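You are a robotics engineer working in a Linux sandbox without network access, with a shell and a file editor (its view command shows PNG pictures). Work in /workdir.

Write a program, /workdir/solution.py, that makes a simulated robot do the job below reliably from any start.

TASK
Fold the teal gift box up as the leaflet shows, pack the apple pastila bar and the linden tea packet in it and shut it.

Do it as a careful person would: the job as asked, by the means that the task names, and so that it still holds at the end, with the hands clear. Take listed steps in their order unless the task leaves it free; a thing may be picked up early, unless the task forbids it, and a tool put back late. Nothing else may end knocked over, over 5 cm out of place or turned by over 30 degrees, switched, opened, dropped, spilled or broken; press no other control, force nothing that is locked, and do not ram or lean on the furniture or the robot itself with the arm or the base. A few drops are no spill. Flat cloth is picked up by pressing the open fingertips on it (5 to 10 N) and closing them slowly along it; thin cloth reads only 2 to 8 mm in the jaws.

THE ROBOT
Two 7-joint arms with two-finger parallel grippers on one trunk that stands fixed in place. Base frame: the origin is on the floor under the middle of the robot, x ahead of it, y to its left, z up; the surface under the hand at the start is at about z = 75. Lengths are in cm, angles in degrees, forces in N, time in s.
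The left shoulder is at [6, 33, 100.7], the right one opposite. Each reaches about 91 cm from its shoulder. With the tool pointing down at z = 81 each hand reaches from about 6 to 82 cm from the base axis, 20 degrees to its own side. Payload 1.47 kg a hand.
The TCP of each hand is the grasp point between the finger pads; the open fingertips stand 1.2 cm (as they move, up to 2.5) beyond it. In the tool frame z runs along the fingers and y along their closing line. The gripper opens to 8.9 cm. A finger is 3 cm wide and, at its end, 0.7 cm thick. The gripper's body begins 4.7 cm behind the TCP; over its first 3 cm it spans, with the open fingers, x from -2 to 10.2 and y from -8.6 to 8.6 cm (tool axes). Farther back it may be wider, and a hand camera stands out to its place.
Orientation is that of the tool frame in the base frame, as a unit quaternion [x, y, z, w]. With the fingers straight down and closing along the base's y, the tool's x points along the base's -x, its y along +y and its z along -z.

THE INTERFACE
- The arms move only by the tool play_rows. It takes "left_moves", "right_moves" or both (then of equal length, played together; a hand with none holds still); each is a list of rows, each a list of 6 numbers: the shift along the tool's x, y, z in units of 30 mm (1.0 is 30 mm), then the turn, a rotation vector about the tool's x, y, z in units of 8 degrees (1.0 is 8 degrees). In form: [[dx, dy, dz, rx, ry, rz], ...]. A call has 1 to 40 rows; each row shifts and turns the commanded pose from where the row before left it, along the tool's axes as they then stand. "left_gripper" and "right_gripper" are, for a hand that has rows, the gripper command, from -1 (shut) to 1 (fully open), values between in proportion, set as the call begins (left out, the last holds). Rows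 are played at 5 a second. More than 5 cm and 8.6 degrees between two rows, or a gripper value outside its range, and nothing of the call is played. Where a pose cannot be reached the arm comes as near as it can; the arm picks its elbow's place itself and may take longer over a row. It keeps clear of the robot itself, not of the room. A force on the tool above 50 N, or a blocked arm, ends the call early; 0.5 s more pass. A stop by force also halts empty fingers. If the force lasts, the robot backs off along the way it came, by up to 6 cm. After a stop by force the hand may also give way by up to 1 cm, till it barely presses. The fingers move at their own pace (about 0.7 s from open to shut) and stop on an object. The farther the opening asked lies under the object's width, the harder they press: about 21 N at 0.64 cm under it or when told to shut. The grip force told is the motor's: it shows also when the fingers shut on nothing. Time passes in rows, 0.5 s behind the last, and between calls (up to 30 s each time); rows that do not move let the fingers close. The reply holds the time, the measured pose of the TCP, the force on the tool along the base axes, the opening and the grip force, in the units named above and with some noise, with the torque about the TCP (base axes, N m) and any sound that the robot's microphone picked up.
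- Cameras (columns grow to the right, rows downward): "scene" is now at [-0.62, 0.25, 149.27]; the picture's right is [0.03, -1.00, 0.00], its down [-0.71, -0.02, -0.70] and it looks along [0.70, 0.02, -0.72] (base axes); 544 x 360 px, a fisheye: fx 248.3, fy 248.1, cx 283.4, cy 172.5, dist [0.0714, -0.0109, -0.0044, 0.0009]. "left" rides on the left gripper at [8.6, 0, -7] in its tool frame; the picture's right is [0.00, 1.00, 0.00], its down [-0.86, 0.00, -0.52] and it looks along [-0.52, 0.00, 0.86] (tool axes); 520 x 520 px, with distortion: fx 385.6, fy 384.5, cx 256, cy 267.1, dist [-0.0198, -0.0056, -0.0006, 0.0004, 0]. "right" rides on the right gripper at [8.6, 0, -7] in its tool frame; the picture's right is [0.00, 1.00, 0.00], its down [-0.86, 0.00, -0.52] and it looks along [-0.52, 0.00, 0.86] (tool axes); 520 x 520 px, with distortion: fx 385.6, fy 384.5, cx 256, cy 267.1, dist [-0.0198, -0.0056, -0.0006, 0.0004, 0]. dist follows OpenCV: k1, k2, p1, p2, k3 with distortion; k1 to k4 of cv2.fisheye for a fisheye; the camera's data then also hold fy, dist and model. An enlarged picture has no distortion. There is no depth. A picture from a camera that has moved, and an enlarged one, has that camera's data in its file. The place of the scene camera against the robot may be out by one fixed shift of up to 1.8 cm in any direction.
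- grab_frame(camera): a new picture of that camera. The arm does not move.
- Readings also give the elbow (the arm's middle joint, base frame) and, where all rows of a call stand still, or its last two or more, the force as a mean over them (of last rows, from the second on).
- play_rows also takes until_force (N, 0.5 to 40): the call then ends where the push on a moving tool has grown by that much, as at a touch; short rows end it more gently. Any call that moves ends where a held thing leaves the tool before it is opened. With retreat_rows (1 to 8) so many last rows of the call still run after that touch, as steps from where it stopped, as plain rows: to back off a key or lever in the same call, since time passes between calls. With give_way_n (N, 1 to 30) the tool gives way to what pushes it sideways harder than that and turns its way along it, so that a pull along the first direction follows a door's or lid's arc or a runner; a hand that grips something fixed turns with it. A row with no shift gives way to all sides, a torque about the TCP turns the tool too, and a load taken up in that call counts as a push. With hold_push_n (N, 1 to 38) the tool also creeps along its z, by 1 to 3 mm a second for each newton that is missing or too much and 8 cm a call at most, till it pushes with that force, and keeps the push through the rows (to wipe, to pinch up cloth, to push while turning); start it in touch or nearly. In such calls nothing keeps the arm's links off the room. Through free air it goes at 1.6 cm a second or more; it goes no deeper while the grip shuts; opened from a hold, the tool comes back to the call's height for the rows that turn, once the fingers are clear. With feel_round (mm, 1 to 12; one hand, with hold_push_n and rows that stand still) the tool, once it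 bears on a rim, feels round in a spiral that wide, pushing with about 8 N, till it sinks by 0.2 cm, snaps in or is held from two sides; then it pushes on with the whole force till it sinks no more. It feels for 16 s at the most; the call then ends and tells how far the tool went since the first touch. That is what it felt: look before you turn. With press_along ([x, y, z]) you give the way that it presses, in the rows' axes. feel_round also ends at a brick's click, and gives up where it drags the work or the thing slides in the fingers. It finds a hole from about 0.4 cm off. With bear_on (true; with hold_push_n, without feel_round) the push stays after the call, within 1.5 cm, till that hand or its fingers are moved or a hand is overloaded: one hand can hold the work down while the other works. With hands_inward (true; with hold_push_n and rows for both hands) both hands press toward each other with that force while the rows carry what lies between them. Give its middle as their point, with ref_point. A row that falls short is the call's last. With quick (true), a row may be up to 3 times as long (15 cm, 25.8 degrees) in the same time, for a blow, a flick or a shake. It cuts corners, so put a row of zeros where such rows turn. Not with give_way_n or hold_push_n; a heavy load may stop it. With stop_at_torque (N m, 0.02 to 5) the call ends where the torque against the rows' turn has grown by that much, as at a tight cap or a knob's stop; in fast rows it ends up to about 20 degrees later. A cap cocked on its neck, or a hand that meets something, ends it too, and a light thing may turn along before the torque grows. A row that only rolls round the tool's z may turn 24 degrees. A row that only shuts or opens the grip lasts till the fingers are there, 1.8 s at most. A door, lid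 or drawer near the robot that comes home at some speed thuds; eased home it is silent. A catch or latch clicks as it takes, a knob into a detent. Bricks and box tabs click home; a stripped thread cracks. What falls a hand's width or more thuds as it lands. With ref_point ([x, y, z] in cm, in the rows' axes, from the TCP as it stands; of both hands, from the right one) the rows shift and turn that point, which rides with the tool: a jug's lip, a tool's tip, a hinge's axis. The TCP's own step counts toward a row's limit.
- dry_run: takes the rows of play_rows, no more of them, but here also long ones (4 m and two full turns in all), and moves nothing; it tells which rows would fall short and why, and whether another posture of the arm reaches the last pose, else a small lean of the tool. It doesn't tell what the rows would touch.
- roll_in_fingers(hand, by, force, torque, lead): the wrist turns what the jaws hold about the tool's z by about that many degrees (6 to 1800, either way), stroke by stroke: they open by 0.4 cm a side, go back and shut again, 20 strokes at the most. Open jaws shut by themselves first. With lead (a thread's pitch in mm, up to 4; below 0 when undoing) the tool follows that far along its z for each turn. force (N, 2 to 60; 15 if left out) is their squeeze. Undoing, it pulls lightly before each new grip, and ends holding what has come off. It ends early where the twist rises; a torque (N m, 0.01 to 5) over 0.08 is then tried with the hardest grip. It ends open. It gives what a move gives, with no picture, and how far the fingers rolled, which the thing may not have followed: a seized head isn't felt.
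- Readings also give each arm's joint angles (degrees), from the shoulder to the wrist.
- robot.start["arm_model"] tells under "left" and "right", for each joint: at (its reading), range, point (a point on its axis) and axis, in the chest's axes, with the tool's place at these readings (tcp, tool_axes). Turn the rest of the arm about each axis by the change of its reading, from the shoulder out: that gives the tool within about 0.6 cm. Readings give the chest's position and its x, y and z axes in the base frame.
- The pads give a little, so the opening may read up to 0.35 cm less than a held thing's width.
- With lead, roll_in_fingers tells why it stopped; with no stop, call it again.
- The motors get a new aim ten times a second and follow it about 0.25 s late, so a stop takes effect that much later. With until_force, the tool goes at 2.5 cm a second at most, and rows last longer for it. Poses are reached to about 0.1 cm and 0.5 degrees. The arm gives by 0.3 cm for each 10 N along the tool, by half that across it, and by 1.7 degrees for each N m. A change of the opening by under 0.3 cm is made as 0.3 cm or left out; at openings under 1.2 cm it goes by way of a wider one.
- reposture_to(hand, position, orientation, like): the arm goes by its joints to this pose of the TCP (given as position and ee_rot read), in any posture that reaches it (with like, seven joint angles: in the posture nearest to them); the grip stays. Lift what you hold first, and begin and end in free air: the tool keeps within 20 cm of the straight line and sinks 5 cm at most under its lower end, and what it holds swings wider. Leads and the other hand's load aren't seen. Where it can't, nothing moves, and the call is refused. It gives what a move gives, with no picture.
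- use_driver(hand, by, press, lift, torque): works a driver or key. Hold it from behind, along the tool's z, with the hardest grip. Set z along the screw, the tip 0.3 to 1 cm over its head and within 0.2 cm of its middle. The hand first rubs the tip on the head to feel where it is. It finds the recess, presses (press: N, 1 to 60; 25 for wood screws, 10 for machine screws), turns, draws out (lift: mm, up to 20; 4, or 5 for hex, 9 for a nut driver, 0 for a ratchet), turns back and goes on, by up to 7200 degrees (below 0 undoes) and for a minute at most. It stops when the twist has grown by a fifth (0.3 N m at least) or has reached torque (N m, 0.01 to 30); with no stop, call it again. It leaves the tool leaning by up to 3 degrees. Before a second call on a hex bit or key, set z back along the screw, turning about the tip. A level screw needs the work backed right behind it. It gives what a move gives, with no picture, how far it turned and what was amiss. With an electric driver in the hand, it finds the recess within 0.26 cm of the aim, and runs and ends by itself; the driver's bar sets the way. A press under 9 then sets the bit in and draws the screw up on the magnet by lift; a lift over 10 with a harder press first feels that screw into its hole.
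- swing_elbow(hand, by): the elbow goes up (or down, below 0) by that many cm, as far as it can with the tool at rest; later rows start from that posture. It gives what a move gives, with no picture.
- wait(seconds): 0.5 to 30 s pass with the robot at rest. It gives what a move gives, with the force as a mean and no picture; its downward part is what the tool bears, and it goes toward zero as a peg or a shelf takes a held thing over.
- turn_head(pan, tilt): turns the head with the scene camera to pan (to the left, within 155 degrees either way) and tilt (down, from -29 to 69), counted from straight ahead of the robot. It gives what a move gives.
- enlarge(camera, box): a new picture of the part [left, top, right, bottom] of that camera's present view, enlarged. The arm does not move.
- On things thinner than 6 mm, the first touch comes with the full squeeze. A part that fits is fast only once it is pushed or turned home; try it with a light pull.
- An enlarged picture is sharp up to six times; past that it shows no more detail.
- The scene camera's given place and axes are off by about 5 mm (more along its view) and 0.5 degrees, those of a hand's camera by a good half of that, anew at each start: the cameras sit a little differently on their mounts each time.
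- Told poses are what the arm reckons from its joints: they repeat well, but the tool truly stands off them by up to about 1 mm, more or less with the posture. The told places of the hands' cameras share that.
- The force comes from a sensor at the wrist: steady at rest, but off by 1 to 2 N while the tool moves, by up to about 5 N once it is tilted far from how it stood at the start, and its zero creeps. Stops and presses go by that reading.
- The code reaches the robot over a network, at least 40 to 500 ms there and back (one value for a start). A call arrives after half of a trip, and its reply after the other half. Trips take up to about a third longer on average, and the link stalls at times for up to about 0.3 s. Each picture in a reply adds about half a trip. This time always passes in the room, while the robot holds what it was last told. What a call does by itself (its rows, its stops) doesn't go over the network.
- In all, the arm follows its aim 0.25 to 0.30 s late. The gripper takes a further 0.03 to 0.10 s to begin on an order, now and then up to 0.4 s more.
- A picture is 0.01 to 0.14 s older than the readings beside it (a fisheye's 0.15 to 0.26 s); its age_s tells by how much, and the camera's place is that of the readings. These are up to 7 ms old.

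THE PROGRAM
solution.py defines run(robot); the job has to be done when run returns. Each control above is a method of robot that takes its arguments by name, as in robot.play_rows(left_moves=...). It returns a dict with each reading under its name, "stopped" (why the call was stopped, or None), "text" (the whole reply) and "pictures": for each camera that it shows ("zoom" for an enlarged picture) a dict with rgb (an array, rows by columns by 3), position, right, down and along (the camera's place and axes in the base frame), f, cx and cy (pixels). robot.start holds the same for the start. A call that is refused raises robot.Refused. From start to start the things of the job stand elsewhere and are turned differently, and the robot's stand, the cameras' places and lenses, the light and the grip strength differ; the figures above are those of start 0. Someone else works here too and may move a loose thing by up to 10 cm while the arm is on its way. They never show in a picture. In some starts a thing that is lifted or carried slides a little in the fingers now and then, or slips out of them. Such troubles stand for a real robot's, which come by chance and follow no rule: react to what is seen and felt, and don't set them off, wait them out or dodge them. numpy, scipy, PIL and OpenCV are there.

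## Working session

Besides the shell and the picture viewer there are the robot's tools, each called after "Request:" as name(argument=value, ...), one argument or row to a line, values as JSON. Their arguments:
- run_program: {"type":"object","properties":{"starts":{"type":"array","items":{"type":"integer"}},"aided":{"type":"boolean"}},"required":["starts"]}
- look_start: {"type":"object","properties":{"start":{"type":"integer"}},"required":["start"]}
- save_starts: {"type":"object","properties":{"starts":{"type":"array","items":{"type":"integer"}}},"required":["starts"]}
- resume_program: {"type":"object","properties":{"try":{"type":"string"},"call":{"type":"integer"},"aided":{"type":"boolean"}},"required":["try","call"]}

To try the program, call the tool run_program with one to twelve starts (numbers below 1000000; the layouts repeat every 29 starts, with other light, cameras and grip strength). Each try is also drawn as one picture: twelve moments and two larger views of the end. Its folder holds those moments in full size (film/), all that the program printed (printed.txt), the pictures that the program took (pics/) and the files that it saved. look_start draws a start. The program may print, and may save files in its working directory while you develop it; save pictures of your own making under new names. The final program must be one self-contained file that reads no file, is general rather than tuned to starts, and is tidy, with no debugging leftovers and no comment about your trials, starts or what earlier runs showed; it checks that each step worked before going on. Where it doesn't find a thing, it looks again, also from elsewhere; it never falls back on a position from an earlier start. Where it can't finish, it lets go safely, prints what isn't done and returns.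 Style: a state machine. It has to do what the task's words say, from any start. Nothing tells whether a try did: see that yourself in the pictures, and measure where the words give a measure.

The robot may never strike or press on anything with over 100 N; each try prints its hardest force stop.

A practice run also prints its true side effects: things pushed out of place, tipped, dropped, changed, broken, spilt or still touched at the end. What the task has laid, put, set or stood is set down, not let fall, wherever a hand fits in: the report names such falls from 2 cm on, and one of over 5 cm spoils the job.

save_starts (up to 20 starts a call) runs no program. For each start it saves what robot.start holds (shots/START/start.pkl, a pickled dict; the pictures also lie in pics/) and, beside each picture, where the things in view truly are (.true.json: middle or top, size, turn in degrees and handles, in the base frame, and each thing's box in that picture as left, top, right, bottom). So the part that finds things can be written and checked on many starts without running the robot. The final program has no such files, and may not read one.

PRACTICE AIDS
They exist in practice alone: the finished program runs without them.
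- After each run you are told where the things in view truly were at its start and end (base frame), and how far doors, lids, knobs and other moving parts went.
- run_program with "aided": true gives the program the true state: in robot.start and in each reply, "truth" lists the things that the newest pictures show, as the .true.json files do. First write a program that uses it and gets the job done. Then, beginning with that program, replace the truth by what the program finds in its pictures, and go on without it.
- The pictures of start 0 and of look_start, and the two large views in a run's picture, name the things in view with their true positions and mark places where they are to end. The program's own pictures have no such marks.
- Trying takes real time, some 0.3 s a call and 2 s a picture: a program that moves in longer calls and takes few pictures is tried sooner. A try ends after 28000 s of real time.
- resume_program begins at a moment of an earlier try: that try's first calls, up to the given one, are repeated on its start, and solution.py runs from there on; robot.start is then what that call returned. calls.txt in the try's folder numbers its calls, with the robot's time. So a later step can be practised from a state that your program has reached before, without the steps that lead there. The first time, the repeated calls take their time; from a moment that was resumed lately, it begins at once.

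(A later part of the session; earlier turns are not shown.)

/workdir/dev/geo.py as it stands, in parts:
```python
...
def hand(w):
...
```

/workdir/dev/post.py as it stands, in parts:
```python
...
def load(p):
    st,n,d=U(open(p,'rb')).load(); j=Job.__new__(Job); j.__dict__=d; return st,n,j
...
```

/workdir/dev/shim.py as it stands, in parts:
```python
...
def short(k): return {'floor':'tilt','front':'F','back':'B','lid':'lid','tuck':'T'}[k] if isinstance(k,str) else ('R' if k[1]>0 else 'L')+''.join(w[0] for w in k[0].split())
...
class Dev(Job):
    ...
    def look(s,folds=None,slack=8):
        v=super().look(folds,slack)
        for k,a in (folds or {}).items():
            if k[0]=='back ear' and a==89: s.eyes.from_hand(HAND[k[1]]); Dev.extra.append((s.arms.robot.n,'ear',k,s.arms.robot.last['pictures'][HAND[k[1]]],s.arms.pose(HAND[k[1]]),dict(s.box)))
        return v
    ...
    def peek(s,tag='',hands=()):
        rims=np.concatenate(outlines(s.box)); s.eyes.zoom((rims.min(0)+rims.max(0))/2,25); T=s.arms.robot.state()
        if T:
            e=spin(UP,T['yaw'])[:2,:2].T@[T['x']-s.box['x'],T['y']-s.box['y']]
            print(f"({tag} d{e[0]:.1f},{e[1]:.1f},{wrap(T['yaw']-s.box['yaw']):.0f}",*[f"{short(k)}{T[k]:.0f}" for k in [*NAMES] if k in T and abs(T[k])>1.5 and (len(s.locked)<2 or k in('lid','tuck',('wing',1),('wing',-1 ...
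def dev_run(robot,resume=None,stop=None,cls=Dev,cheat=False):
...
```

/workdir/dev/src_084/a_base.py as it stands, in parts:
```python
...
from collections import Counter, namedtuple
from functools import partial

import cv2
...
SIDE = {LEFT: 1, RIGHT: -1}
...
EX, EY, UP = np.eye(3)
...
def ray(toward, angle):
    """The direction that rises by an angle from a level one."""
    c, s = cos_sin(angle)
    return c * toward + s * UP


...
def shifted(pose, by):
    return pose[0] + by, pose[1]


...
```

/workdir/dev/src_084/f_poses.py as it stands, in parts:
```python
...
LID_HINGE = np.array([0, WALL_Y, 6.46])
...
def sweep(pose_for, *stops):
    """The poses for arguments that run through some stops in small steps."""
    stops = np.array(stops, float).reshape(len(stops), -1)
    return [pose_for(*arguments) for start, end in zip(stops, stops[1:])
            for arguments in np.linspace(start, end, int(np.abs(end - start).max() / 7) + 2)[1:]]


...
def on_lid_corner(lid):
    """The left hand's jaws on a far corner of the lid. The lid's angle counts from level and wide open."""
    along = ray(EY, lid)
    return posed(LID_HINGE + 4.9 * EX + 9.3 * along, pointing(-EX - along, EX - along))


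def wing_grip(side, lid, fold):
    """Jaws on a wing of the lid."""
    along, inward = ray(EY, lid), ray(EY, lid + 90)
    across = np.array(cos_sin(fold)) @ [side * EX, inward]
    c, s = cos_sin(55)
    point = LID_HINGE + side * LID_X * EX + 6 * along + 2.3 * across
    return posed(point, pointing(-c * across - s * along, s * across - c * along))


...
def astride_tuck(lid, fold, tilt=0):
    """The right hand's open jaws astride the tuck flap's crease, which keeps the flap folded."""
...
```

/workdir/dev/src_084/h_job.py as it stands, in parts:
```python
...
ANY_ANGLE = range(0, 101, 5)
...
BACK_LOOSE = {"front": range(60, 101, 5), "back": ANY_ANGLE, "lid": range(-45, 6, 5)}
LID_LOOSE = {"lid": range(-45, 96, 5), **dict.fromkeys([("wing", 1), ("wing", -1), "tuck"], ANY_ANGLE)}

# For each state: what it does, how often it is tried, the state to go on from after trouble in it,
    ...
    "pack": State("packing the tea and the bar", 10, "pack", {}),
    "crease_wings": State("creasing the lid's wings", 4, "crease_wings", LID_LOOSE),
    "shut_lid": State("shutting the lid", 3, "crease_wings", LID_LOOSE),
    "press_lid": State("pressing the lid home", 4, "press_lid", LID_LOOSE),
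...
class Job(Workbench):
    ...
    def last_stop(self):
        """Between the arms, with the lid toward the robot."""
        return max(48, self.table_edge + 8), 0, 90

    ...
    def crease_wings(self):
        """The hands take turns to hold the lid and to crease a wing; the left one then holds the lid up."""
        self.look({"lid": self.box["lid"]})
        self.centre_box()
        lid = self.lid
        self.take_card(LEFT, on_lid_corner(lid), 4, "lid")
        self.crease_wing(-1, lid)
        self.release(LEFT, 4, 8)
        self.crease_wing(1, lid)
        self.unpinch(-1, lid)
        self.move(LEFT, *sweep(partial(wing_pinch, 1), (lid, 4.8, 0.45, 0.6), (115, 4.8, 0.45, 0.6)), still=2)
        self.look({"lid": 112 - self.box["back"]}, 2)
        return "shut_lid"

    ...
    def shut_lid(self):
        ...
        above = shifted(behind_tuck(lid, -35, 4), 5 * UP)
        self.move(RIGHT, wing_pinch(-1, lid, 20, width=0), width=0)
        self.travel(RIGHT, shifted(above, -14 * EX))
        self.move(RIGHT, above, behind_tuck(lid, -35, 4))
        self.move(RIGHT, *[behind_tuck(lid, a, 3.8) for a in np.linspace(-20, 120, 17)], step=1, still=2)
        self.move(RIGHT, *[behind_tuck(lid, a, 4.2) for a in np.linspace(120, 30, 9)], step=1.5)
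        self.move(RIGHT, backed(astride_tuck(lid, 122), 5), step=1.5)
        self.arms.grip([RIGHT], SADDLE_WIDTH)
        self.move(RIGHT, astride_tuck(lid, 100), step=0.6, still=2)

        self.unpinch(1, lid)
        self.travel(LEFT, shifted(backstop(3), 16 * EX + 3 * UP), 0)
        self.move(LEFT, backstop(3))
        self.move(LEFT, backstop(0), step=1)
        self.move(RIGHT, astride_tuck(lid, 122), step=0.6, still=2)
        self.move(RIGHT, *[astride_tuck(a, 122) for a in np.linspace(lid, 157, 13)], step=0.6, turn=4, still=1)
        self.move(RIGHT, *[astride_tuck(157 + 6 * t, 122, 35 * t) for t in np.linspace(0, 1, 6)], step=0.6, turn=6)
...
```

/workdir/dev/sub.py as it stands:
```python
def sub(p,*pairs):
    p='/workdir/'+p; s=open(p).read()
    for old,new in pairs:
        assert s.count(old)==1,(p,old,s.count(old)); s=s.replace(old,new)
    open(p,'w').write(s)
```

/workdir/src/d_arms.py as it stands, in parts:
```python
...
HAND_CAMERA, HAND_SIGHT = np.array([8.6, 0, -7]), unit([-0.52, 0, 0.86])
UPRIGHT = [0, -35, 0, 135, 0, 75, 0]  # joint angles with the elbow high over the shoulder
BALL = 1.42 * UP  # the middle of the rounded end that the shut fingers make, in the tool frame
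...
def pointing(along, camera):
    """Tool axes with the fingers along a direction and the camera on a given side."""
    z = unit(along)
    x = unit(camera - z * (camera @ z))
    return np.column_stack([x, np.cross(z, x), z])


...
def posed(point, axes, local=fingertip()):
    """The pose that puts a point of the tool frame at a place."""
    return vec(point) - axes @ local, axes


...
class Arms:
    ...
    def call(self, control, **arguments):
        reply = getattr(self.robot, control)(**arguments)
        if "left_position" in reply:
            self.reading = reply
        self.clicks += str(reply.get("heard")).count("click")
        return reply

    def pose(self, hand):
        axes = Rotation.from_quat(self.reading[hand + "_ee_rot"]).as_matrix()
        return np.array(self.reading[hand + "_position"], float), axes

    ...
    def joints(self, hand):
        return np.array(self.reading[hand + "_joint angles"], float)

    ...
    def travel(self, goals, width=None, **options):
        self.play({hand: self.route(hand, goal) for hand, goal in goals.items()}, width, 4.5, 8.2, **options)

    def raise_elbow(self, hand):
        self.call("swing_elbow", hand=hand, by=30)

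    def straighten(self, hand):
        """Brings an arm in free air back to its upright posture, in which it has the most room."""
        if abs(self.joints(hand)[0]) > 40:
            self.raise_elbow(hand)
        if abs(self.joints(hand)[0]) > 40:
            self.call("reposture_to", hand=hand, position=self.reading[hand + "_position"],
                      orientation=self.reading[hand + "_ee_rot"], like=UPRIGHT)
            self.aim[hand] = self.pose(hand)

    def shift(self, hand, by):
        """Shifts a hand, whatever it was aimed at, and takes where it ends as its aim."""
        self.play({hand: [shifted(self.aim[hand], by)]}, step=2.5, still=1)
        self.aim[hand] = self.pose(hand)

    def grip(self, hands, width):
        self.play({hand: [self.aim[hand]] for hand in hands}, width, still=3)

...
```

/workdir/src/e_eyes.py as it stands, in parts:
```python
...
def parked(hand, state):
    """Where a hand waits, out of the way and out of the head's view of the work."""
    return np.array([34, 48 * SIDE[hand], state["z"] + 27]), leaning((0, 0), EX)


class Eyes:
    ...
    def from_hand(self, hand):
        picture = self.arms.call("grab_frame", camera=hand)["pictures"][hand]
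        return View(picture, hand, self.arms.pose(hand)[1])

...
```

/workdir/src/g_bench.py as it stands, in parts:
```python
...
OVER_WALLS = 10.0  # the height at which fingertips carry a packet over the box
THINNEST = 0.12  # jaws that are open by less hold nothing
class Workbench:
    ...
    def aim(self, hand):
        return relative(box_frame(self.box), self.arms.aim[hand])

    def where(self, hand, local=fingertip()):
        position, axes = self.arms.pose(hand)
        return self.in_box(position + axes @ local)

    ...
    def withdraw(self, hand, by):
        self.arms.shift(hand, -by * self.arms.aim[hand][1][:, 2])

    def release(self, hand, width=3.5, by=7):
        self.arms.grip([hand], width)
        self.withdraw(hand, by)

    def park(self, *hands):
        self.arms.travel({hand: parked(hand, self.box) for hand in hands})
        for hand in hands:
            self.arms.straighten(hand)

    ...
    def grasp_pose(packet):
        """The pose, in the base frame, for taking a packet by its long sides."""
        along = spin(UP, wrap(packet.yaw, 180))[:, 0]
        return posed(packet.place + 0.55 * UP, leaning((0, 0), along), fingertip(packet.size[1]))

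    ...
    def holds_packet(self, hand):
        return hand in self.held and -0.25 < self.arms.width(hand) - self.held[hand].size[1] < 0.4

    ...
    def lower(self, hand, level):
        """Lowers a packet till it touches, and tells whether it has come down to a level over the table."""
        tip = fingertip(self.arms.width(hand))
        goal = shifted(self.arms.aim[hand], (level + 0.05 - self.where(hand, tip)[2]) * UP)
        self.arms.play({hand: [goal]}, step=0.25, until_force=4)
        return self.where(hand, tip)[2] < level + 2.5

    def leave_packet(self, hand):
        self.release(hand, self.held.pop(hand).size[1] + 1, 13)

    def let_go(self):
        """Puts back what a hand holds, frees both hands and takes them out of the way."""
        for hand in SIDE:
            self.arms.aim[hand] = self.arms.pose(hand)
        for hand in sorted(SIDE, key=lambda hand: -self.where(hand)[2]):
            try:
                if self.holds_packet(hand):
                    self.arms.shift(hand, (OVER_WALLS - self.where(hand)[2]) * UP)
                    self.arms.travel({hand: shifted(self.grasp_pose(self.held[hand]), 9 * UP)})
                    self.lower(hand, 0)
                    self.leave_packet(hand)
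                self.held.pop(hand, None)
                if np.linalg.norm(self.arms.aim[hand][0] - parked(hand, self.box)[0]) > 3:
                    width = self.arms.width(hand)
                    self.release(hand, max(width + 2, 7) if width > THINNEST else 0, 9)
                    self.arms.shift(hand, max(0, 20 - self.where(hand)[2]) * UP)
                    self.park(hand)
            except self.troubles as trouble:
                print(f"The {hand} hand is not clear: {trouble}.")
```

Request:
resume_program(
  try="runs/084_start11",
  call=280,
  aided=true,
)

```text
start 11: the program ran to its end; ended at 682 s after 67 calls; force stops 0; side effects: none; picture: runs/087_start11/film.png
truly, at the start (base frame, cm): teal gift box middle [54.6, 3.7, 75.1], turned -119.0 degrees; apple pastila bar middle [55.4, 41.7, 75.9], turned 71.0 degrees; teal gift box inside top [54.9, 3.5, 75.3], turned -119.0 degrees; linden tea packet middle [54.3, -22.6, 75.9], turned -148.0 degrees; teal gift box left front ear middle [52.4, 17.3, 75.1], turned to -0.0 degrees (shut 90.0, open 0.0); teal gift box front wall middle [47.1, 7.8, 75.1], turned to 0.0 degrees (shut 90.0, open 0.0); teal gift box right front ear middle [42.0, -1.8, 75.1], turned to -0.0 degrees (shut 90.0, open 0.0); teal gift box right inner wall middle [45.6, -12.9, 75.1], turned to 0.0 degrees (shut 90.0, open 0.0); teal gift box right wall top middle [47.2, -9.9, 75.1], turned to 0.0 degrees (shut 90.0, open 0.0); teal gift box right outer wall middle [48.9, -6.8, 75.1], turned to -0.0 degrees (shut 90.0, open 0.0); teal gift box left outer wall middle [60.3, 14.3, 75.1], turned to -0.0 degrees (shut 90.0, open 0.0); teal gift box left wall top middle [62.0, 17.3, 75.1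], turned to 0.0 degrees (shut 90.0, open 0.0); teal gift box left inner wall middle [63.6, 20.3, 75.1], turned to 0.0 degrees (shut 90.0, open 0.0); teal gift box right back ear middle [56.8, -9.9, 75.1], turned to 0.0 degrees (shut 90.0, open 0.0); teal gift box left back ear middle [67.2, 9.2, 75.1], turned to 0.0 degrees (shut 90.0, open 0.0); teal gift box back wall middle [62.1, -0.4, 75.1], turned to -0.0 degrees (shut 90.0, open 0.0)
truly, at the end (base frame, cm): teal gift box middle [50.3, 0.5, 75.1], turned 88.0 degrees; apple pastila bar middle [50.5, 0.5, 78.0], turned 88.0 degrees; teal gift box inside top [49.9, 0.5, 75.3], turned 88.0 degrees
truly, parts that move: teal gift box left front ear turns from 90 (shut) to 0 (open) degrees: -0 at the start, -31.6 to 157.9 on the way, 89.5 at the end; teal gift box front wall turns from 90 (shut) to 0 (open) degrees: 0 at the start, 0 to 149.4 on the way, 89.2 at the end; teal gift box right front ear turns from 90 (shut) to 0 (open) degrees: -0 at the start, -31.6 to 157.8 on the way, 89.5 at the end; teal gift box right inner wall turns from 90 (shut) to 0 (open) degrees: 0 at the start, 0 to 110 on the way, 90.1 at the end; teal gift box right wall top turns from 90 (shut) to 0 (open) degrees: 0 at the start, 0 to 98.9 on the way, 89.3 at the end; teal gift box right outer wall turns from 90 (shut) to 0 (open) degrees: -0 at the start, -0 to 90.5 on the way, 89.6 at the end; teal gift box left outer wall turns from 90 (shut) to 0 (open) degrees: -0 at the start, -0 to 90.4 on the way, 89.6 at the end; teal gift box left wall top turns from 90 (shut) to 0 (open) degrees: 0 at the start, 0 to 98.9 on the way, 93 at the end
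pper_width: 5.04
left_grasp_force:

 straight 284 l [ -7. -34. -16. 137.  -9.  76. -19.] [ -6.  33. 128.] [ 33.8  47.9 102. ] r [ -3. -35. -20. 137. -12.  76. -16.] [ -7. -34. 128.] [ 33.8 -47.9 102. ] clock: 548.2
left_position: [33.83, 47.91, 101.96]
left_ee_rot: [1.0, 0.003, -0.001, 0.0]
left_ft_force: [-0.2, -0.2, -0.3]
left_moment: [0.03, -0.02, -0.01]
left_gripper_width: 5.04
left_grasp_force:

 card 289 l [ 18. -20.  15. 158. 102.  29.  22.] [  0.  33. 130.] [38.8  7.2 91.4] r [ -3. -35. -20. 137. -12.  76. -16.] [ -7. -34. 128.] [ 33.8 -47.9 102. ] 
 card 293 l [ 18. -20.  15. 158. 102.  29.  22.] [  0.  33. 130.] [38.8  7.3 91.4] r [ 27. -16.   8. 156. 102.  16.  21.] [  3. -34. 130.] [ 40.3 -10.5  88.6] 
 release 297 l [ 18. -20.  15. 158. 102.  29.  22.] [  0.  33. 130.] [38.8  7.3 91.3] r [ 15. -11.   7. 131.  22.  57.  39.] [  5. -32. 131.] [ 43.2 -11.   96.8] w0.83 
 wing 301 l [ 18. -20.  15. 158. 102.  29.  21.] [  0.  33. 130.] [38.8  7.2 91.4] r [ 26.  -0.  -8. 152. 108.  53.  -2.] [ 11. -31. 130.] [41.3 -6.  87.2] 
 release 303 l [ 14. -43.   8. 167.  76.  38.  43.] [-10.  36. 126.] [36.1 13.  96.4] r [ 26.  -0.  -8. 152. 108.  53.  -2.] [ 11. -31. 130.] [41.3 -6.  87.2] 
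 card 307 l [ 16. -18.  15. 158.  97.  21.  22.] [  2.  33. 130.] [40.5 12.  88.6] r [ 26.  -0.  -8. 152. 108.  53.  -2.] [ 11. -31. 130.] [41.3 -6.  87.2] 
 release 311 l [  6. -11.  14. 131.  24.  59.  35.] [  5.  32. 130.] [43.4 12.4 96.8] r [ 26.  -0.  -8. 152. 108.  53.  -2.] [ 11. -31. 130.] [41.3 -6.  87.2] w0.79 
 wing 315 l [ 15.  -0.  -0. 152. 104.  56.  -2.] [ 11.  32. 130.] [41.4  7.5 87.2] r [ 26.  -0.  -8. 152. 108.  53.  -2.] [ 11. -31. 130.] [41.3 -6.  87.2] 
 unpinch 317 l [ 15.  -0.  -0. 152. 103.  56.  -2.] [ 11.  32. 130.] [41.4  7.5 87.2] r [ 10.  -1. -23. 153.  79.  68.  -1.] [ 10. -34. 130.] [ 41.6 -21.2  87.4] <319 a0.90 lid26/20 e0.05,-0.32,0.2> 
#319 shut_lid F89 B89 L26: 
 unpinch 329 l [ -2.  26. -12. 116.  57.  89.  59.] [ 23.  35. 125.] [48.5 22.6 87. ] r [ 39.   6.   5. 127. -43.  32. 170.] [ 12. -27. 129.] [47.8  0.8 91. ] [336 stop: left tool] 
 park 340 l [ -6. -32. -18. 136.  -9.  75. -19.] [ -6.  33. 128.] [ 34.4  48.  101.9] r [ 26. -45. -40. 136. -27.  82.  -1.] [ -9. -44. 124.] [ 33.9 -48.  102. ] 
#341 press_lid F89 B89 L89: 
 park 346 l [ -6. -32. -18. 136.  -9.  75. -19.] [ -6.  33. 128.] [ 34.4  48.  101.9] r [ 26. -45. -40. 136. -27.  82.  -1.] [ -9. -44. 124.] [ 33.8 -48.  102.2] The box is folded, packed and shut.
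real 458s
```

```bash
cd /workdir; grep -v "^left_\|^$" runs/087_start11/printed.txt | head -8 | cut -c1-260; sed -n 279,286p runs/087_start11/calls.txt; python - <<'E'
import json,glob
for s in range(20):
    for f in glob.glob(f'/workdir/shots/{s}/pics/*scene.true.json'):
        T=json.load(open(f)); T=T if isinstance(T,list) else T.get('things',T)
        print(s,[(t['name'],t.get('centre') or t.get('top')) for t in T if 'gift box' not in t['name'] and 'apple' not in t['name'] and 'linden' not in t['name']])
E
```

```text
#280 crease_wings F89 B89 L-27: 
 before 280 l [-117.   77.  132.  132.  -51.  109.   26.] [ -3.  60. 111.] [ 33.8  47.9 102. ] r [ 27. -46. -40. 136. -28.  83.   0.] [ -9. -44. 124.] [ 33.8 -47.9 102. ] [281 left hand out of: row 1] 
 swung 281 l [-174.   37.  154.  137.  -16.   77.  -12.] [ -7.  37. 127.] [ 33.8  47.9 102. ] r [ 27. -46. -40. 136. -28.  83.   0.] [ -9. -44. 124.] [ 33.8 -47.9 102. ] clock: 541.5
[282 left hand out of: row 1] 
 straight 283 l [ -7. -34. -16. 137.  -9.  76. -19.] [ -6.  33. 128.] [ 33.8  47.9 102. ] r [ 27. -46. -40. 136. -28.  83.   0.] [ -9. -44. 124.] [ 33.8 -47.9 102. ] clock: 546.8
[284 right hand out on: row 1] 
 swung 284 l [ -7. -34. -16. 137.  -9.  76. -19.] [ -6.  33. 128.] [ 33.8  47.9 102. ] r [ -3. -35. -20. 137. -12.  76. -16.] [ -7. -34. 128.] [ 33.8 -47.9 102. ] clock: 548.2
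 straight 284 l [ -7. -34. -16. 137.  -9.  76. -19.] [ -6.  33. 128.] [ 33.8  47.9 102. ] r [ -3. -35. -20. 137. -12.  76. -16.] [ -7. -34. 128.] [ 33.8 -47.9 102. ] clock: 548.2
279 539.6 s play_rows
280 539.7 s enlarge
281 541.5 s swing_elbow
282 542.4 s swing_elbow
283 546.8 s reposture_to
284 548.2 s swing_elbow
285 548.2 s enlarge
286 551.6 s play_rows
0 [('scrap tray', [53.5, 79.5, 76.4])]
1 []
2 []
3 []
4 []
5 []
6 []
7 []
8 []
9 []
10 []
11 []
12 [('scrap tray', [63.5, 79.5, 76.4])]
13 []
14 [('scrap tray', [58.5, 74.5, 76.4])]
15 []
16 []
17 []
18 [('scrap tray', [63.5, 69.5, 76.4])]
19 []
```

```bash
cd /workdir && python - <<'E'
import sys; sys.path.insert(0,'dev')
from sub import sub
sub('src/a_base.py',("from functools import partial\n","from contextlib import suppress\nfrom functools import partial\n"))
sub('src/d_arms.py',("""        self.call("swing_elbow", hand=hand, by=30)

""","""        with suppress(self.robot.Refused):
            self.call("swing_elbow", hand=hand, by=30)

"""),
("""        if abs(self.joints(hand)[0]) > 40:
            self.raise_elbow(hand)
        if abs(self.joints(hand)[0]) > 40:
            self.call("reposture_to", hand=hand, position=self.reading[hand + "_position"],
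                      orientation=self.reading[hand + "_ee_rot"], like=UPRIGHT)
            self.aim[hand] = self.pose(hand)
""","""        if abs(self.joints(hand)[0] + 15) > 25:
            self.raise_elbow(hand)
        if abs(self.joints(hand)[0]) > 90:
            with suppress(self.robot.Refused):
                self.call("reposture_to", hand=hand, position=self.reading[hand + "_position"],
                          orientation=self.reading[hand + "_ee_rot"], like=UPRIGHT)
            self.aim[hand] = self.pose(hand)
"""),
("UPRIGHT = [0, -35, 0, 135, 0, 75, 0]","UPRIGHT = [-15, -35, -10, 135, -5, 75, -20]"),
("abs(self.joints(hand)[0] + 15) > 25","abs(self.joints(hand)[0] - UPRIGHT[0]) > 25"))
sub('src/g_bench.py',("""        for hand in sorted(SIDE, key=lambda hand: -self.where(hand)[2]):
            try:
                if self.holds_packet(hand):
                    self.arms.shift(hand, (OVER_WALLS - self.where(hand)[2]) * UP)
                    self.arms.travel({hand: shifted(self.grasp_pose(self.held[hand]), 9 * UP)})
                    self.lower(hand, 0)
                    self.leave_packet(hand)
                self.held.pop(hand, None)
                if np.linalg.norm(self.arms.aim[hand][0] - parked(hand, self.box)[0]) > 3:
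                    width = self.arms.width(hand)
                    self.release(hand, max(width + 2, 7) if width > THINNEST else 0, 9)
                    self.arms.shift(hand, max(0, 20 - self.where(hand)[2]) * UP)
                    self.park(hand)
            except self.troubles as trouble:
                print(f"The {hand} hand is not clear: {trouble}.")
""","""        for hand in sorted(SIDE, key=lambda hand: -self.where(hand)[2]):
            for _ in range(2):
                try:
                    self.clear_hand(hand)
                    break
                except self.troubles as trouble:
                    print(f"The {hand} hand is not clear: {trouble}.")
                    self.arms.raise_elbow(hand)

    def clear_hand(self, hand):
        if self.holds_packet(hand):
            self.arms.shift(hand, (OVER_WALLS - self.where(hand)[2]) * UP)
            self.arms.travel({hand: shifted(self.grasp_pose(self.held[hand]), 9 * UP)})
            self.lower(hand, 0)
            self.leave_packet(hand)
        self.held.pop(hand, None)
        if np.linalg.norm(self.arms.aim[hand][0] - parked(hand, self.box)[0]) > 3:
            width = self.arms.width(hand)
            self.arms.grip([hand], max(width + 2, 7) if width > THINNEST else 0)
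            if self.where(hand)[2] < 20 and np.linalg.norm(self.where(hand)[:2]) < 30 or self.where(hand)[2] < 8:
                self.withdraw(hand, 9)
            self.arms.shift(hand, max(0, 20 - self.where(hand)[2]) * UP)
            self.park(hand)
"""))
sub('src/g_bench.py',("""            self.arms.grip([hand], max(width + 2, 7) if width > THINNEST else 0)
            if self.where(hand)[2] < 20 and np.linalg.norm(self.where(hand)[:2]) < 30 or self.where(hand)[2] < 8:
                self.withdraw(hand, 9)
""","""            self.release(hand, max(width + 2, 7) if width > THINNEST else 0, 9)
"""))
sub('src/f_poses.py',("""def wing_grip(side, lid, fold):""","""def on_tuck_end(lid, fold):
    \"\"\"The left hand's jaws on an end of the folded tuck flap.\"\"\"
    along = ray(EY, lid + fold)
    point = LID_HINGE + 5 * EX + LID_LENGTH * ray(EY, lid) + 3.6 * along
    return posed(point, pointing(-EX - 0.4 * UP, along))


def wing_grip(side, lid, fold):"""))
sub('src/h_job.py',("return max(48, self.table_edge + 8), 0, 90","return max(50, self.table_edge + 8), 0, 90"))
E
python dev/lint.py
```

```text
undefined set() set()
unused {'on_tuck_end', '_'}
long [] 1674
```

```bash
cd /workdir && python - <<'E'
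import sys; sys.path.insert(0,'dev')
from sub import sub
sub('src/f_poses.py',("pointing(-EX - 0.4 * UP, along))","pointing(-EX - 0.7 * along[2] * along, along))"))
sub('src/h_job.py',("""LID_LOOSE = {"lid": range(-45, 96, 5), **dict.fromkeys([("wing", 1), ("wing", -1), "tuck"], ANY_ANGLE)}
""","""LID_LOOSE = {"lid": range(-45, 96, 5), "tuck": ANY_ANGLE, ("wing", 1): 103, ("wing", -1): 103}
WINGS_LOOSE = {**LID_LOOSE, ("wing", 1): ANY_ANGLE, ("wing", -1): ANY_ANGLE}
"""),
("""4, "crease_wings", LID_LOOSE),
    "shut_lid\"""","""4, "crease_wings", WINGS_LOOSE),
    "shut_lid\""""),
("""        lid = self.lid
        self.take_card(LEFT, on_lid_corner(lid), 4, "lid")
""","""        lid, tuck = self.lid, self.box["tuck"]
        self.take_card(LEFT, on_lid_corner(lid) if tuck < 20 else on_tuck_end(lid, tuck), 4, "lid")
"""))
E
python dev/lint.py
cat > solution.py <<'E'
import sys; sys.path.insert(0,'/workdir/dev')
import shim
from shim import *
real=shim.astride_tuck
class D(Dev):
    n=0
    def shut_lid(s):
        D.n+=1
        shim.astride_tuck=(lambda lid,fold,tilt=0: real(lid,min(fold,80),tilt)) if D.n==1 else real
        try: return super().shut_lid()
        finally: s.peek('shut')
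    def recover(s):
        r=super().recover(); s.peek('rec'); print('model',{short(k):round(s.box[k]) for k in LID_LOOSE}); return r
    def take_card(s,*a):
        try: super().take_card(*a)
        finally: s.peek('card',SIDE)
    def crease_wing(s,*a):
        try: super().crease_wing(*a)
        finally: s.peek('wing',SIDE)
def run(robot):
    dev_run(robot,resume='087_start11/job_319*',cls=D)
E
```

```text
undefined set() set()
unused {'_'}
long [] 1675
```

Request:
resume_program(
  try="runs/087_start11",
  call=319,
  aided=true,
)

```text
start 11: the program ran to its end; ended at 850 s after 117 calls; force stops 0; side effects: none; picture: runs/088_start11/film.png
truly, at the start (base frame, cm): teal gift box middle [54.6, 3.7, 75.1], turned -119.0 degrees; apple pastila bar middle [55.4, 41.7, 75.9], turned 71.0 degrees; teal gift box inside top [54.9, 3.5, 75.3], turned -119.0 degrees; linden tea packet middle [54.3, -22.6, 75.9], turned -148.0 degrees; teal gift box left front ear middle [52.4, 17.3, 75.1], turned to -0.0 degrees (shut 90.0, open 0.0); teal gift box front wall middle [47.1, 7.8, 75.1], turned to 0.0 degrees (shut 90.0, open 0.0); teal gift box right front ear middle [42.0, -1.8, 75.1], turned to -0.0 degrees (shut 90.0, open 0.0); teal gift box right inner wall middle [45.6, -12.9, 75.1], turned to 0.0 degrees (shut 90.0, open 0.0); teal gift box right wall top middle [47.2, -9.9, 75.1], turned to 0.0 degrees (shut 90.0, open 0.0); teal gift box right outer wall middle [48.9, -6.8, 75.1], turned to -0.0 degrees (shut 90.0, open 0.0); teal gift box left outer wall middle [60.3, 14.3, 75.1], turned to -0.0 degrees (shut 90.0, open 0.0); teal gift box left wall top middle [62.0, 17.3, 75.1], turned to 0.0 degrees (shut 90.0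, open 0.0); teal gift box left inner wall middle [63.6, 20.3, 75.1], turned to 0.0 degrees (shut 90.0, open 0.0); teal gift box right back ear middle [56.8, -9.9, 75.1], turned to 0.0 degrees (shut 90.0, open 0.0); teal gift box left back ear middle [67.2, 9.2, 75.1], turned to 0.0 degrees (shut 90.0, open 0.0); teal gift box back wall middle [62.1, -0.4, 75.1], turned to -0.0 degrees (shut 90.0, open 0.0)
truly, at the end (base frame, cm): teal gift box middle [51.6, -0.7, 75.1], turned 83.0 degrees
truly, parts that move: teal gift box left front ear turns from 90 (shut) to 0 (open) degrees: -0 at the start, -0 to -0 on the way, -0 at the end; teal gift box front wall turns from 90 (shut) to 0 (open) degrees: 0 at the start, 0 to 90.7 on the way, 90.7 at the end; teal gift box right front ear turns from 90 (shut) to 0 (open) degrees: -0 at the start, -0 to -0 on the way, -0 at the end; teal gift box right inner wall turns from 90 (shut) to 0 (open) degrees: 0 at the start, 0 to 90.1 on the way, 90.1 at the end; teal gift box right wall top turns from 90 (shut) to 0 (open) degrees: 0 at the start, 0 to 89.3 on the way, 89.2 at the end; teal gift box right outer wall turns from 90 (shut) to 0 (open) degrees: -0 at the start, -0 to 89.6 on the way, 89.6 at the end; teal gift box left outer wall turns from 90 (shut) to 0 (open) degrees: -0 at the start, -0 to 89.6 on the way, 89.6 at the end; teal gift box left wall top turns from 90 (shut) to 0 (open) degrees: 0 at the start, 0 to 93.1 on the way, 92.9 at the end

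#319 shut_lid F89 B89 L26: [340 right hand out on: row 1] <342 a0.73 moved1.1> (shut d-0.1,0.2,0 ) Trouble in shutting the lid: the lid's flaps did not go into the box.

#343 recover F89 B89 L44: (rec d-0.1,0.2,0 ) model {'lid': 49, 'T': 50, 'Rw': 103, 'Lw': 103}

#345 crease_wings F89 B89 L49: (card d-0.0,0.1,0 lid45 T52 Rw103 Lw103  l[1. 0. 0.] r[ 0.  0. -0.]) w0.79 (wing d-0.1,0.2,0 lid46 T52 Rw103 Lw172  l[-1.  1. -0.] r[-0.  0.  2.]) w0.76 (wing d-0.3,0.2,1 lid47 T52 Rw172 Lw172 t1 l[-1.  1.  2.] r[-1. -0.  2.]) 
#367 shut_lid F89 B89 L24: (shut d-0.0,0.1,0 ) Trouble in shutting the lid: the lid's flaps did not go into the box.

#389 recover F89 B89 L47: (rec d-0.0,0.1,0 ) model {'lid': 52, 'T': 56, 'Rw': 103, 'Lw': 103}

#391 crease_wings F89 B89 L52: (card d0.0,0.2,0 lid51 T56 Rw103 Lw103  l[ 1.  0. -0.] r[ 0.  0. -0.]) w0.79 (wing d0.0,0.3,-0 lid50 T56 Rw103 Lw172  l[-0.  0.  1.] r[-0.  1.  3.]) w0.79 (wing d-0.1,0.2,0 lid50 T56 Rw172 Lw172  l[-1. -1.  0.] r[-1.  1.  6.]) 
#413 shut_lid F89 B89 L25: [434 right hand out on: row 1] <435 a0.92 moved1.1> (shut d-0.1,0.2,-0 ) Trouble in shutting the lid: the lid's flaps did not go into the box.
Not done: shutting the lid, pressing the lid home.
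real 1014s
```

```bash
cd /workdir && ls runs/088_start11/film runs/088_start11/pics | tr '\n' ' '; sed -n 365,392p runs/088_start11/calls.txt | tr '\n' ';'
```

```text
runs/088_start11/film: 00_540s.png 01_570s.png 02_601s.png 03_601s.png 04_635s.png 05_671s.png 06_707s.png 07_745s.png 08_786s.png 09_786s.png 10_829s.png 11_850s.png  runs/088_start11/pics: 365_zoom.json 365_zoom.png 390_zoom.json 390_zoom.png 391_zoom.json 391_zoom.png 392_zoom.json 392_zoom.png 393_zoom.json 393_zoom.png 394_zoom.json 394_zoom.png 396_zoom.json 396_zoom.png 399_zoom.json 399_zoom.png 404_zoom.json 404_zoom.png 412_zoom.json 412_zoom.png 416_zoom.json 416_zoom.png 438_zoom.json 438_zoom.png 439_zoom.json 439_zoom.png 440_zoom.json 440_zoom.png 441_zoom.json 441_zoom.png 442_zoom.json 442_zoom.png 444_zoom.json 444_zoom.png 447_zoom.json 447_zoom.png 452_zoom.json 452_zoom.png 460_zoom.json 460_zoom.png 464_zoom.json 464_zoom.png 487_zoom.json 487_zoom.png 488_zoom.json 488_zoom.png 365 715.9 s play_rows;366 717.7 s play_rows;367 717.8 s enlarge;368 719.3 s play_rows;369 722.0 s play_rows;370 724.0 s play_rows;371 728.6 s play_rows;372 731.0 s play_rows;373 732.5 s play_rows;374 734.3 s play_rows;375 736.7 s play_rows;376 737.9 s play_rows;377 740.5 s play_rows;378 743.2 s play_rows;379 745.0 s play_rows;380 746.2 s play_rows;381 747.6 s play_rows;382 751.1 s play_rows;383 753.0 s play_rows;384 755.4 s play_rows;385 756.6 s play_rows;386 758.7 s play_rows;387 762.3 s play_rows;388 762.4 s enlarge;389 762.7 s enlarge;390 762.8 s enlarge;391 763.9 s enlarge;392 764.0 s enlarge;
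```

View /workdir/runs/088_start11/film.png

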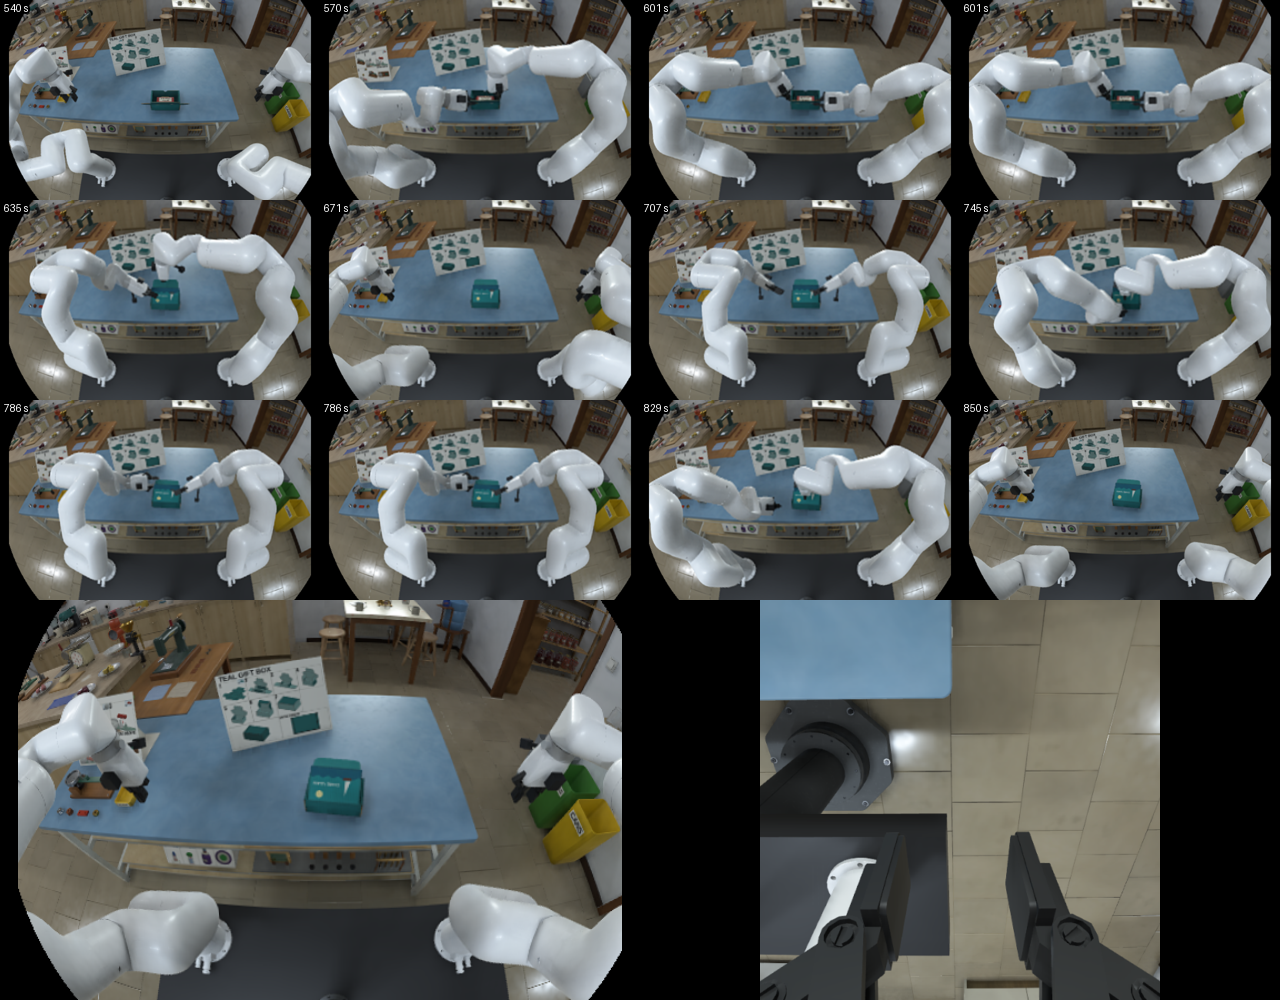

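```bash
cd /workdir && cat > solution.py <<'E'
import sys; sys.path.insert(0,'/workdir/dev')
import shim
from shim import *
class D(Dev):
    def move(s,hand,*w,**o):
        r=super().move(hand,*w,**o); print('\n',s.arms.robot.n,hand[0],s.where(hand).round(1),'w',s.arms.width(hand),end=' '); s.eyes.from_hand(RIGHT); s.peek('',SIDE); return r
def run(robot):
    dev_run(robot,resume='088_start11/job_367*',cls=D,stop='recover')
E
```

```text
(no output)
```

Request:
resume_program(
  try="runs/088_start11",
  call=367,
  aided=true,
)

```text
start 11: the program ran to its end; ended at 766 s after 51 calls; force stops 0; side effects: none; picture: runs/089_start11/film.png
truly, at the start (base frame, cm): teal gift box middle [54.6, 3.7, 75.1], turned -119.0 degrees; apple pastila bar middle [55.4, 41.7, 75.9], turned 71.0 degrees; teal gift box inside top [54.9, 3.5, 75.3], turned -119.0 degrees; linden tea packet middle [54.3, -22.6, 75.9], turned -148.0 degrees; teal gift box left front ear middle [52.4, 17.3, 75.1], turned to -0.0 degrees (shut 90.0, open 0.0); teal gift box front wall middle [47.1, 7.8, 75.1], turned to 0.0 degrees (shut 90.0, open 0.0); teal gift box right front ear middle [42.0, -1.8, 75.1], turned to -0.0 degrees (shut 90.0, open 0.0); teal gift box right inner wall middle [45.6, -12.9, 75.1], turned to 0.0 degrees (shut 90.0, open 0.0); teal gift box right wall top middle [47.2, -9.9, 75.1], turned to 0.0 degrees (shut 90.0, open 0.0); teal gift box right outer wall middle [48.9, -6.8, 75.1], turned to -0.0 degrees (shut 90.0, open 0.0); teal gift box left outer wall middle [60.3, 14.3, 75.1], turned to -0.0 degrees (shut 90.0, open 0.0); teal gift box left wall top middle [62.0, 17.3, 75.1], turned to 0.0 degrees (shut 90.0, open 0.0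); teal gift box left inner wall middle [63.6, 20.3, 75.1], turned to 0.0 degrees (shut 90.0, open 0.0); teal gift box right back ear middle [56.8, -9.9, 75.1], turned to 0.0 degrees (shut 90.0, open 0.0); teal gift box left back ear middle [67.2, 9.2, 75.1], turned to 0.0 degrees (shut 90.0, open 0.0); teal gift box back wall middle [62.1, -0.4, 75.1], turned to -0.0 degrees (shut 90.0, open 0.0)
truly, at the end (base frame, cm): teal gift box middle [51.2, 0.0, 75.1], turned 88.0 degrees
truly, parts that move: teal gift box left front ear turns from 90 (shut) to 0 (open) degrees: -0 at the start, -0 to 89.5 on the way, 89.5 at the end; teal gift box front wall turns from 90 (shut) to 0 (open) degrees: 0 at the start, 0 to 90.1 on the way, 90.1 at the end; teal gift box right front ear turns from 90 (shut) to 0 (open) degrees: -0 at the start, -0 to -0 on the way, -0 at the end; teal gift box right inner wall turns from 90 (shut) to 0 (open) degrees: 0 at the start, 0 to 90.1 on the way, 90.1 at the end; teal gift box right wall top turns from 90 (shut) to 0 (open) degrees: 0 at the start, 0 to 89.3 on the way, 89.3 at the end; teal gift box right outer wall turns from 90 (shut) to 0 (open) degrees: -0 at the start, -0 to 89.6 on the way, 89.6 at the end; teal gift box left outer wall turns from 90 (shut) to 0 (open) degrees: -0 at the start, -0 to 89.6 on the way, 89.6 at the end; teal gift box left wall top turns from 90 (shut) to 0 (open) degrees: 0 at the start, 0 to 93.1 on the way, 93 at the end

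#367 shut_lid F89 B89 L24: 
 368 r [-19.9   0.5  10.1] w 0.0 ( d-0.0,0.1,-0 lid24 T52 Rw172 Lw103  l[-1.  1.  5.] r[-1.  1.  2.]) 
 372 r [ 1.1  3.4 18.9] w 0.0 ( d-0.0,0.1,-0 lid24 T52 Rw172 Lw103  l[-0.  0.  4.] r[ 0.  0. -0.]) 
 375 r [ 1.  -2.3 13.3] w 0.0 ( d-0.1,0.1,-0 lid27 T111 Rw172 Lw103 t1 l[-0.  0.  4.] r[ 0. -1.  4.]) 
 378 r [ 1.1 -1.4 18.8] w 0.0 ( d-0.0,0.2,-1 lid25 T61 Rw172 Lw103  l[-0.  1.  4.] r[ 0. -0. -0.]) 
 381 r [ 0.   3.  17.5] w 0.0 ( d-0.0,0.2,-1 lid25 T61 Rw172 Lw103  l[-0.  0.  4.] r[ 0.  0. -2.]) 
 385 r [ 0.2  1.  14.2] w 4.39 ( d-0.0,0.1,-1 lid26 T77 Rw172 Lw103  l[-1. -1.  3.] r[1. 1. 1.]) 
 388 l [ 5.1  3.  11. ] w 5.15 ( d-0.2,0.8,1 lid32 T63 Rw137 Lw103  l[ 1. -0. -0.] r[ 1.  1. -2.]) 
 391 l [19.8  3.  11. ] w 5.15 ( d-0.2,0.9,2 lid36 T61 Rw104 Lw103  l[ 0. -0.  0.] r[ 1.  1. -2.]) 
 395 l [-0.6  9.   2.3] w 0.0 ( d-0.2,0.9,2 lid36 T61 Rw104 Lw103  l[ 0.  1. -1.] r[ 0.  1. -2.]) 
 398 l [-0.5  5.9  2.3] w 0.0 ( d-0.3,-0.6,0 lid37 T61 Rw103 Lw103  l[ 0.  1. -1.] r[ 0.  1. -3.]) 
 401 r [ 0.1  1.2 12.8] w 4.32 ( d-0.3,-0.6,0 lid40 T61 Rw103 Lw103  l[ 0.  1. -1.] r[ 0.  1. -2.]) 
 404 r [ 0.  -2.   8.2] w 4.32 ( d-0.3,-0.6,0 lid84 T60 Rw103 Lw103  l[ 0.  1. -1.] r[-1. -0.  3.]) 
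 407 r [-0.  -2.5  8.7] w 4.36 ( d-0.3,-0.5,0 lid74 T60 Rw103 Lw103  l[ 0.  1. -1.] r[-0.  0.  1.]) 
 410 r [ 0.1 -2.6  7.5] w 4.36 ( d-0.3,-0.6,0 lid85 T58 Rw103 Lw103  l[ 0.  1. -1.] r[-1.  1.  2.]) 
 414 l [15.5  9.   8.3] w 0.0 ( d-0.3,-0.7,1 lid53 T58 Rw103 Lw103  l[-0.  1. -1.] r[ 0.  0. -1.]) Trouble in shutting the lid: the lid's flaps did not go into the box.

#418 recover F89 B89 L47: real 259s
```

```bash
cd /workdir && cat > solution.py <<'E'
import sys; sys.path.insert(0,'/workdir/dev')
import shim
from shim import *
class D(Dev):
    def move(s,hand,*w,**o):
        r=super().move(hand,*w,**o); print('\n',s.arms.robot.n,hand[0],s.where(hand).round(1),'w',s.arms.width(hand),end=' '); s.peek('',SIDE); return r
def run(robot):
    dev_run(robot,resume='087_start11/job_319*',cls=D,stop='press_lid')
E
```

```text
(no output)
```

Request:
resume_program(
  try="runs/087_start11",
  call=319,
  aided=true,
)

```text
start 11: the program ran to its end; ended at 670 s after 38 calls; force stops 0; side effects: none; picture: runs/090_start11/film.png
truly, at the start (base frame, cm): teal gift box middle [54.6, 3.7, 75.1], turned -119.0 degrees; apple pastila bar middle [55.4, 41.7, 75.9], turned 71.0 degrees; teal gift box inside top [54.9, 3.5, 75.3], turned -119.0 degrees; linden tea packet middle [54.3, -22.6, 75.9], turned -148.0 degrees; teal gift box left front ear middle [52.4, 17.3, 75.1], turned to -0.0 degrees (shut 90.0, open 0.0); teal gift box front wall middle [47.1, 7.8, 75.1], turned to 0.0 degrees (shut 90.0, open 0.0); teal gift box right front ear middle [42.0, -1.8, 75.1], turned to -0.0 degrees (shut 90.0, open 0.0); teal gift box right inner wall middle [45.6, -12.9, 75.1], turned to 0.0 degrees (shut 90.0, open 0.0); teal gift box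 right wall top middle [47.2, -9.9, 75.1], turned to 0.0 degrees (shut 90.0, open 0.0); teal gift box right outer wall middle [48.9, -6.8, 75.1], turned to -0.0 degrees (shut 90.0, open 0.0); teal gift box left outer wall middle [60.3, 14.3, 75.1], turned to -0.0 degrees (shut 90.0, open 0.0); teal gift box left wall top middle [62.0, 17.3, 75.1], turned to 0.0 degrees (shut 90.0, open 0.0); teal gift box left inner wall middle [63.6, 20.3, 75.1], turned to 0.0 degrees (shut 90.0, open 0.0); teal gift box right back ear middle [56.8, -9.9, 75.1], turned to 0.0 degrees (shut 90.0, open 0.0); teal gift box left back ear middle [67.2, 9.2, 75.1], turned to 0.0 degrees (shut 90.0, open 0.0); teal gift box back wall middle [62.1, -0.4, 75.1], turned to -0.0 degrees (shut 90.0, open 0.0)
truly, at the end (base frame, cm): teal gift box middle [50.3, 0.5, 75.1], turned 88.0 degrees
truly, parts that move: teal gift box left front ear turns from 90 (shut) to 0 (open) degrees: -0 at the start, -0 to 89.5 on the way, 89.5 at the end; teal gift box front wall turns from 90 (shut) to 0 (open) degrees: 0 at the start, 0 to 89.5 on the way, 89.4 at the end; teal gift box right front ear turns from 90 (shut) to 0 (open) degrees: -0 at the start, -0 to -0 on the way, -0 at the end; teal gift box right inner wall turns from 90 (shut) to 0 (open) degrees: 0 at the start, 0 to 90 on the way, 90 at the end; teal gift box right wall top turns from 90 (shut) to 0 (open) degrees: 0 at the start, 0 to 89.3 on the way, 89.3 at the end; teal gift box right outer wall turns from 90 (shut) to 0 (open) degrees: -0 at the start, -0 to 89.6 on the way, 89.6 at the end; teal gift box left outer wall turns from 90 (shut) to 0 (open) degrees: -0 at the start, -0 to 89.6 on the way, 89.6 at the end; teal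 gift box left wall top turns from 90 (shut) to 0 (open) degrees: 0 at the start, 0 to 93.1 on the way, 93 at the end

#319 shut_lid F89 B89 L26: 
 320 r [-19.9   0.5   9.9] w 0.0 ( d-0.1,0.3,-0 lid20 Rw172 Lw103 t1 l[0. 0. 0.] r[-2.  1.  2.]) 
 323 r [ 1.   2.9 18.7] w 0.0 ( d-0.1,0.3,-0 lid20 Rw172 Lw103 t1 l[0. 0. 1.] r[ 0.  1. -1.]) 
 325 r [ 1.1 -2.7 12.9] w 0.0 ( d-0.0,0.5,0 lid23 T113 Rw172 Lw103 t1 l[ 1.  1. -4.] r[ 1. -1.  3.]) 
 327 r [ 1.1 -1.8 18.4] w 0.0 ( d-0.1,0.5,-0 lid21 T59 Rw172 Lw103 t2 l[0. 0. 0.] r[-0.  0. -1.]) 
 329 r [ 0.1  2.7 17.2] w 0.0 ( d-0.1,0.5,-0 lid21 T59 Rw172 Lw103 t2 l[0. 0. 0.] r[ 1.  0. -1.]) 
 332 r [ 0.2  0.8 14. ] w 4.36 ( d-0.1,0.5,1 lid22 T88 Rw172 Lw103 t1 l[ 1. -1. -5.] r[-0.  2.  3.]) 
 334 l [ 4.9  2.7 11. ] w 5.26 ( d-0.1,0.4,1 lid24 T86 Rw134 Lw103  l[ 1. -0.  0.] r[1. 0. 1.]) 
 336 l [19.7  2.7 10.9] w 5.26 ( d-0.1,0.4,1 lid24 T86 Rw103 Lw103  l[ 0. -0.  0.] r[1. 0. 1.]) 
 339 l [-0.6  8.9  2.4] w 0.0 ( d-0.1,0.4,1 lid24 T85 Rw103 Lw103  l[ 0.  1. -1.] r[ 2. -0.  0.]) 
 341 l [-0.7  6.   2.4] w 0.0 ( d-0.2,-0.3,-0 lid20 T95 Rw103 Lw103  l[-1.  3.  0.] r[ 1. -1.  1.]) 
 343 r [ 0.1  0.8 12.9] w 4.39 ( d-0.2,-0.3,-0 lid25 T115 Rw103 Lw103  l[-1.  4.  0.] r[ 1. -3.  4.]) 
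 345 r [-0.1 -2.3  8.2] w 4.36 ( d-0.2,-0.3,-0 lid70 T115 Rw103 Lw103 t2 l[0. 5. 0.] r[ 0. -5.  4.]) 
 347 r [ 0.  -2.6  8.9] w 4.57 ( d-0.1,-0.4,-0 lid65 T107 Rw103 Lw103  l[-0.  2. -1.] r[-0. -3.  7.]) [349 stop: left tool] 
 350 r [ 0.  -2.6  7.3] w 4.21 ( d-0.2,-0.5,-0 lid88 T91 Rw103 Lw103  l[ 0.  1. -1.] r[0. 0. 1.]) 
 353 l [15.3  8.9  8.4] w 0.0 ( d-0.2,-0.5,-0 lid88 T91 Rw103 Lw103  l[-0.  1. -1.] r[ 0.  0. -2.]) [356 right hand out on: row 1] 
#357 press_lid F89 B89 L89: real 357s
```

```bash
cd /workdir && python - <<'E'
import sys; sys.path.insert(0,'dev')
from sub import sub
sub('src/h_job.py',("(115, 4.8, 0.45, 0.6)), still=2)\n        self.look({\"lid\": 112 - self.box[\"back\"]}, 2)","(105, 4.8, 0.45, 0.6)), still=2)\n        self.look({\"lid\": 104 - self.box[\"back\"]}, 2)"),
("self.move(RIGHT, astride_tuck(lid, 100), step=0.6, still=2)","self.move(RIGHT, astride_tuck(lid, 116), step=0.6, still=2)"))
E
cat > solution.py <<'E'
import sys; sys.path.insert(0,'/workdir/dev')
import shim
from shim import *
class D(Dev):
    def move(s,hand,*w,**o):
        r=super().move(hand,*w,**o); print('\n',s.arms.robot.n,hand[0],s.where(hand).round(1),'w',s.arms.width(hand),end=' '); s.peek('',SIDE); return r
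    def shut_lid(s):
        s.move(LEFT, *sweep(partial(wing_pinch, 1), (115, 4.8, 0.45, 0.6), (105, 4.8, 0.45, 0.6)), still=2)
        s.look({"lid": 104 - s.box["back"]}, 2); print('lid',s.lid)
        return super().shut_lid()
def run(robot):
    retry=robot.start['clock']>700
    dev_run(robot,resume='088_start11/job_367*' if retry else '087_start11/job_319*',cls=D,stop='recover')
E
```

```text
(no output)
```

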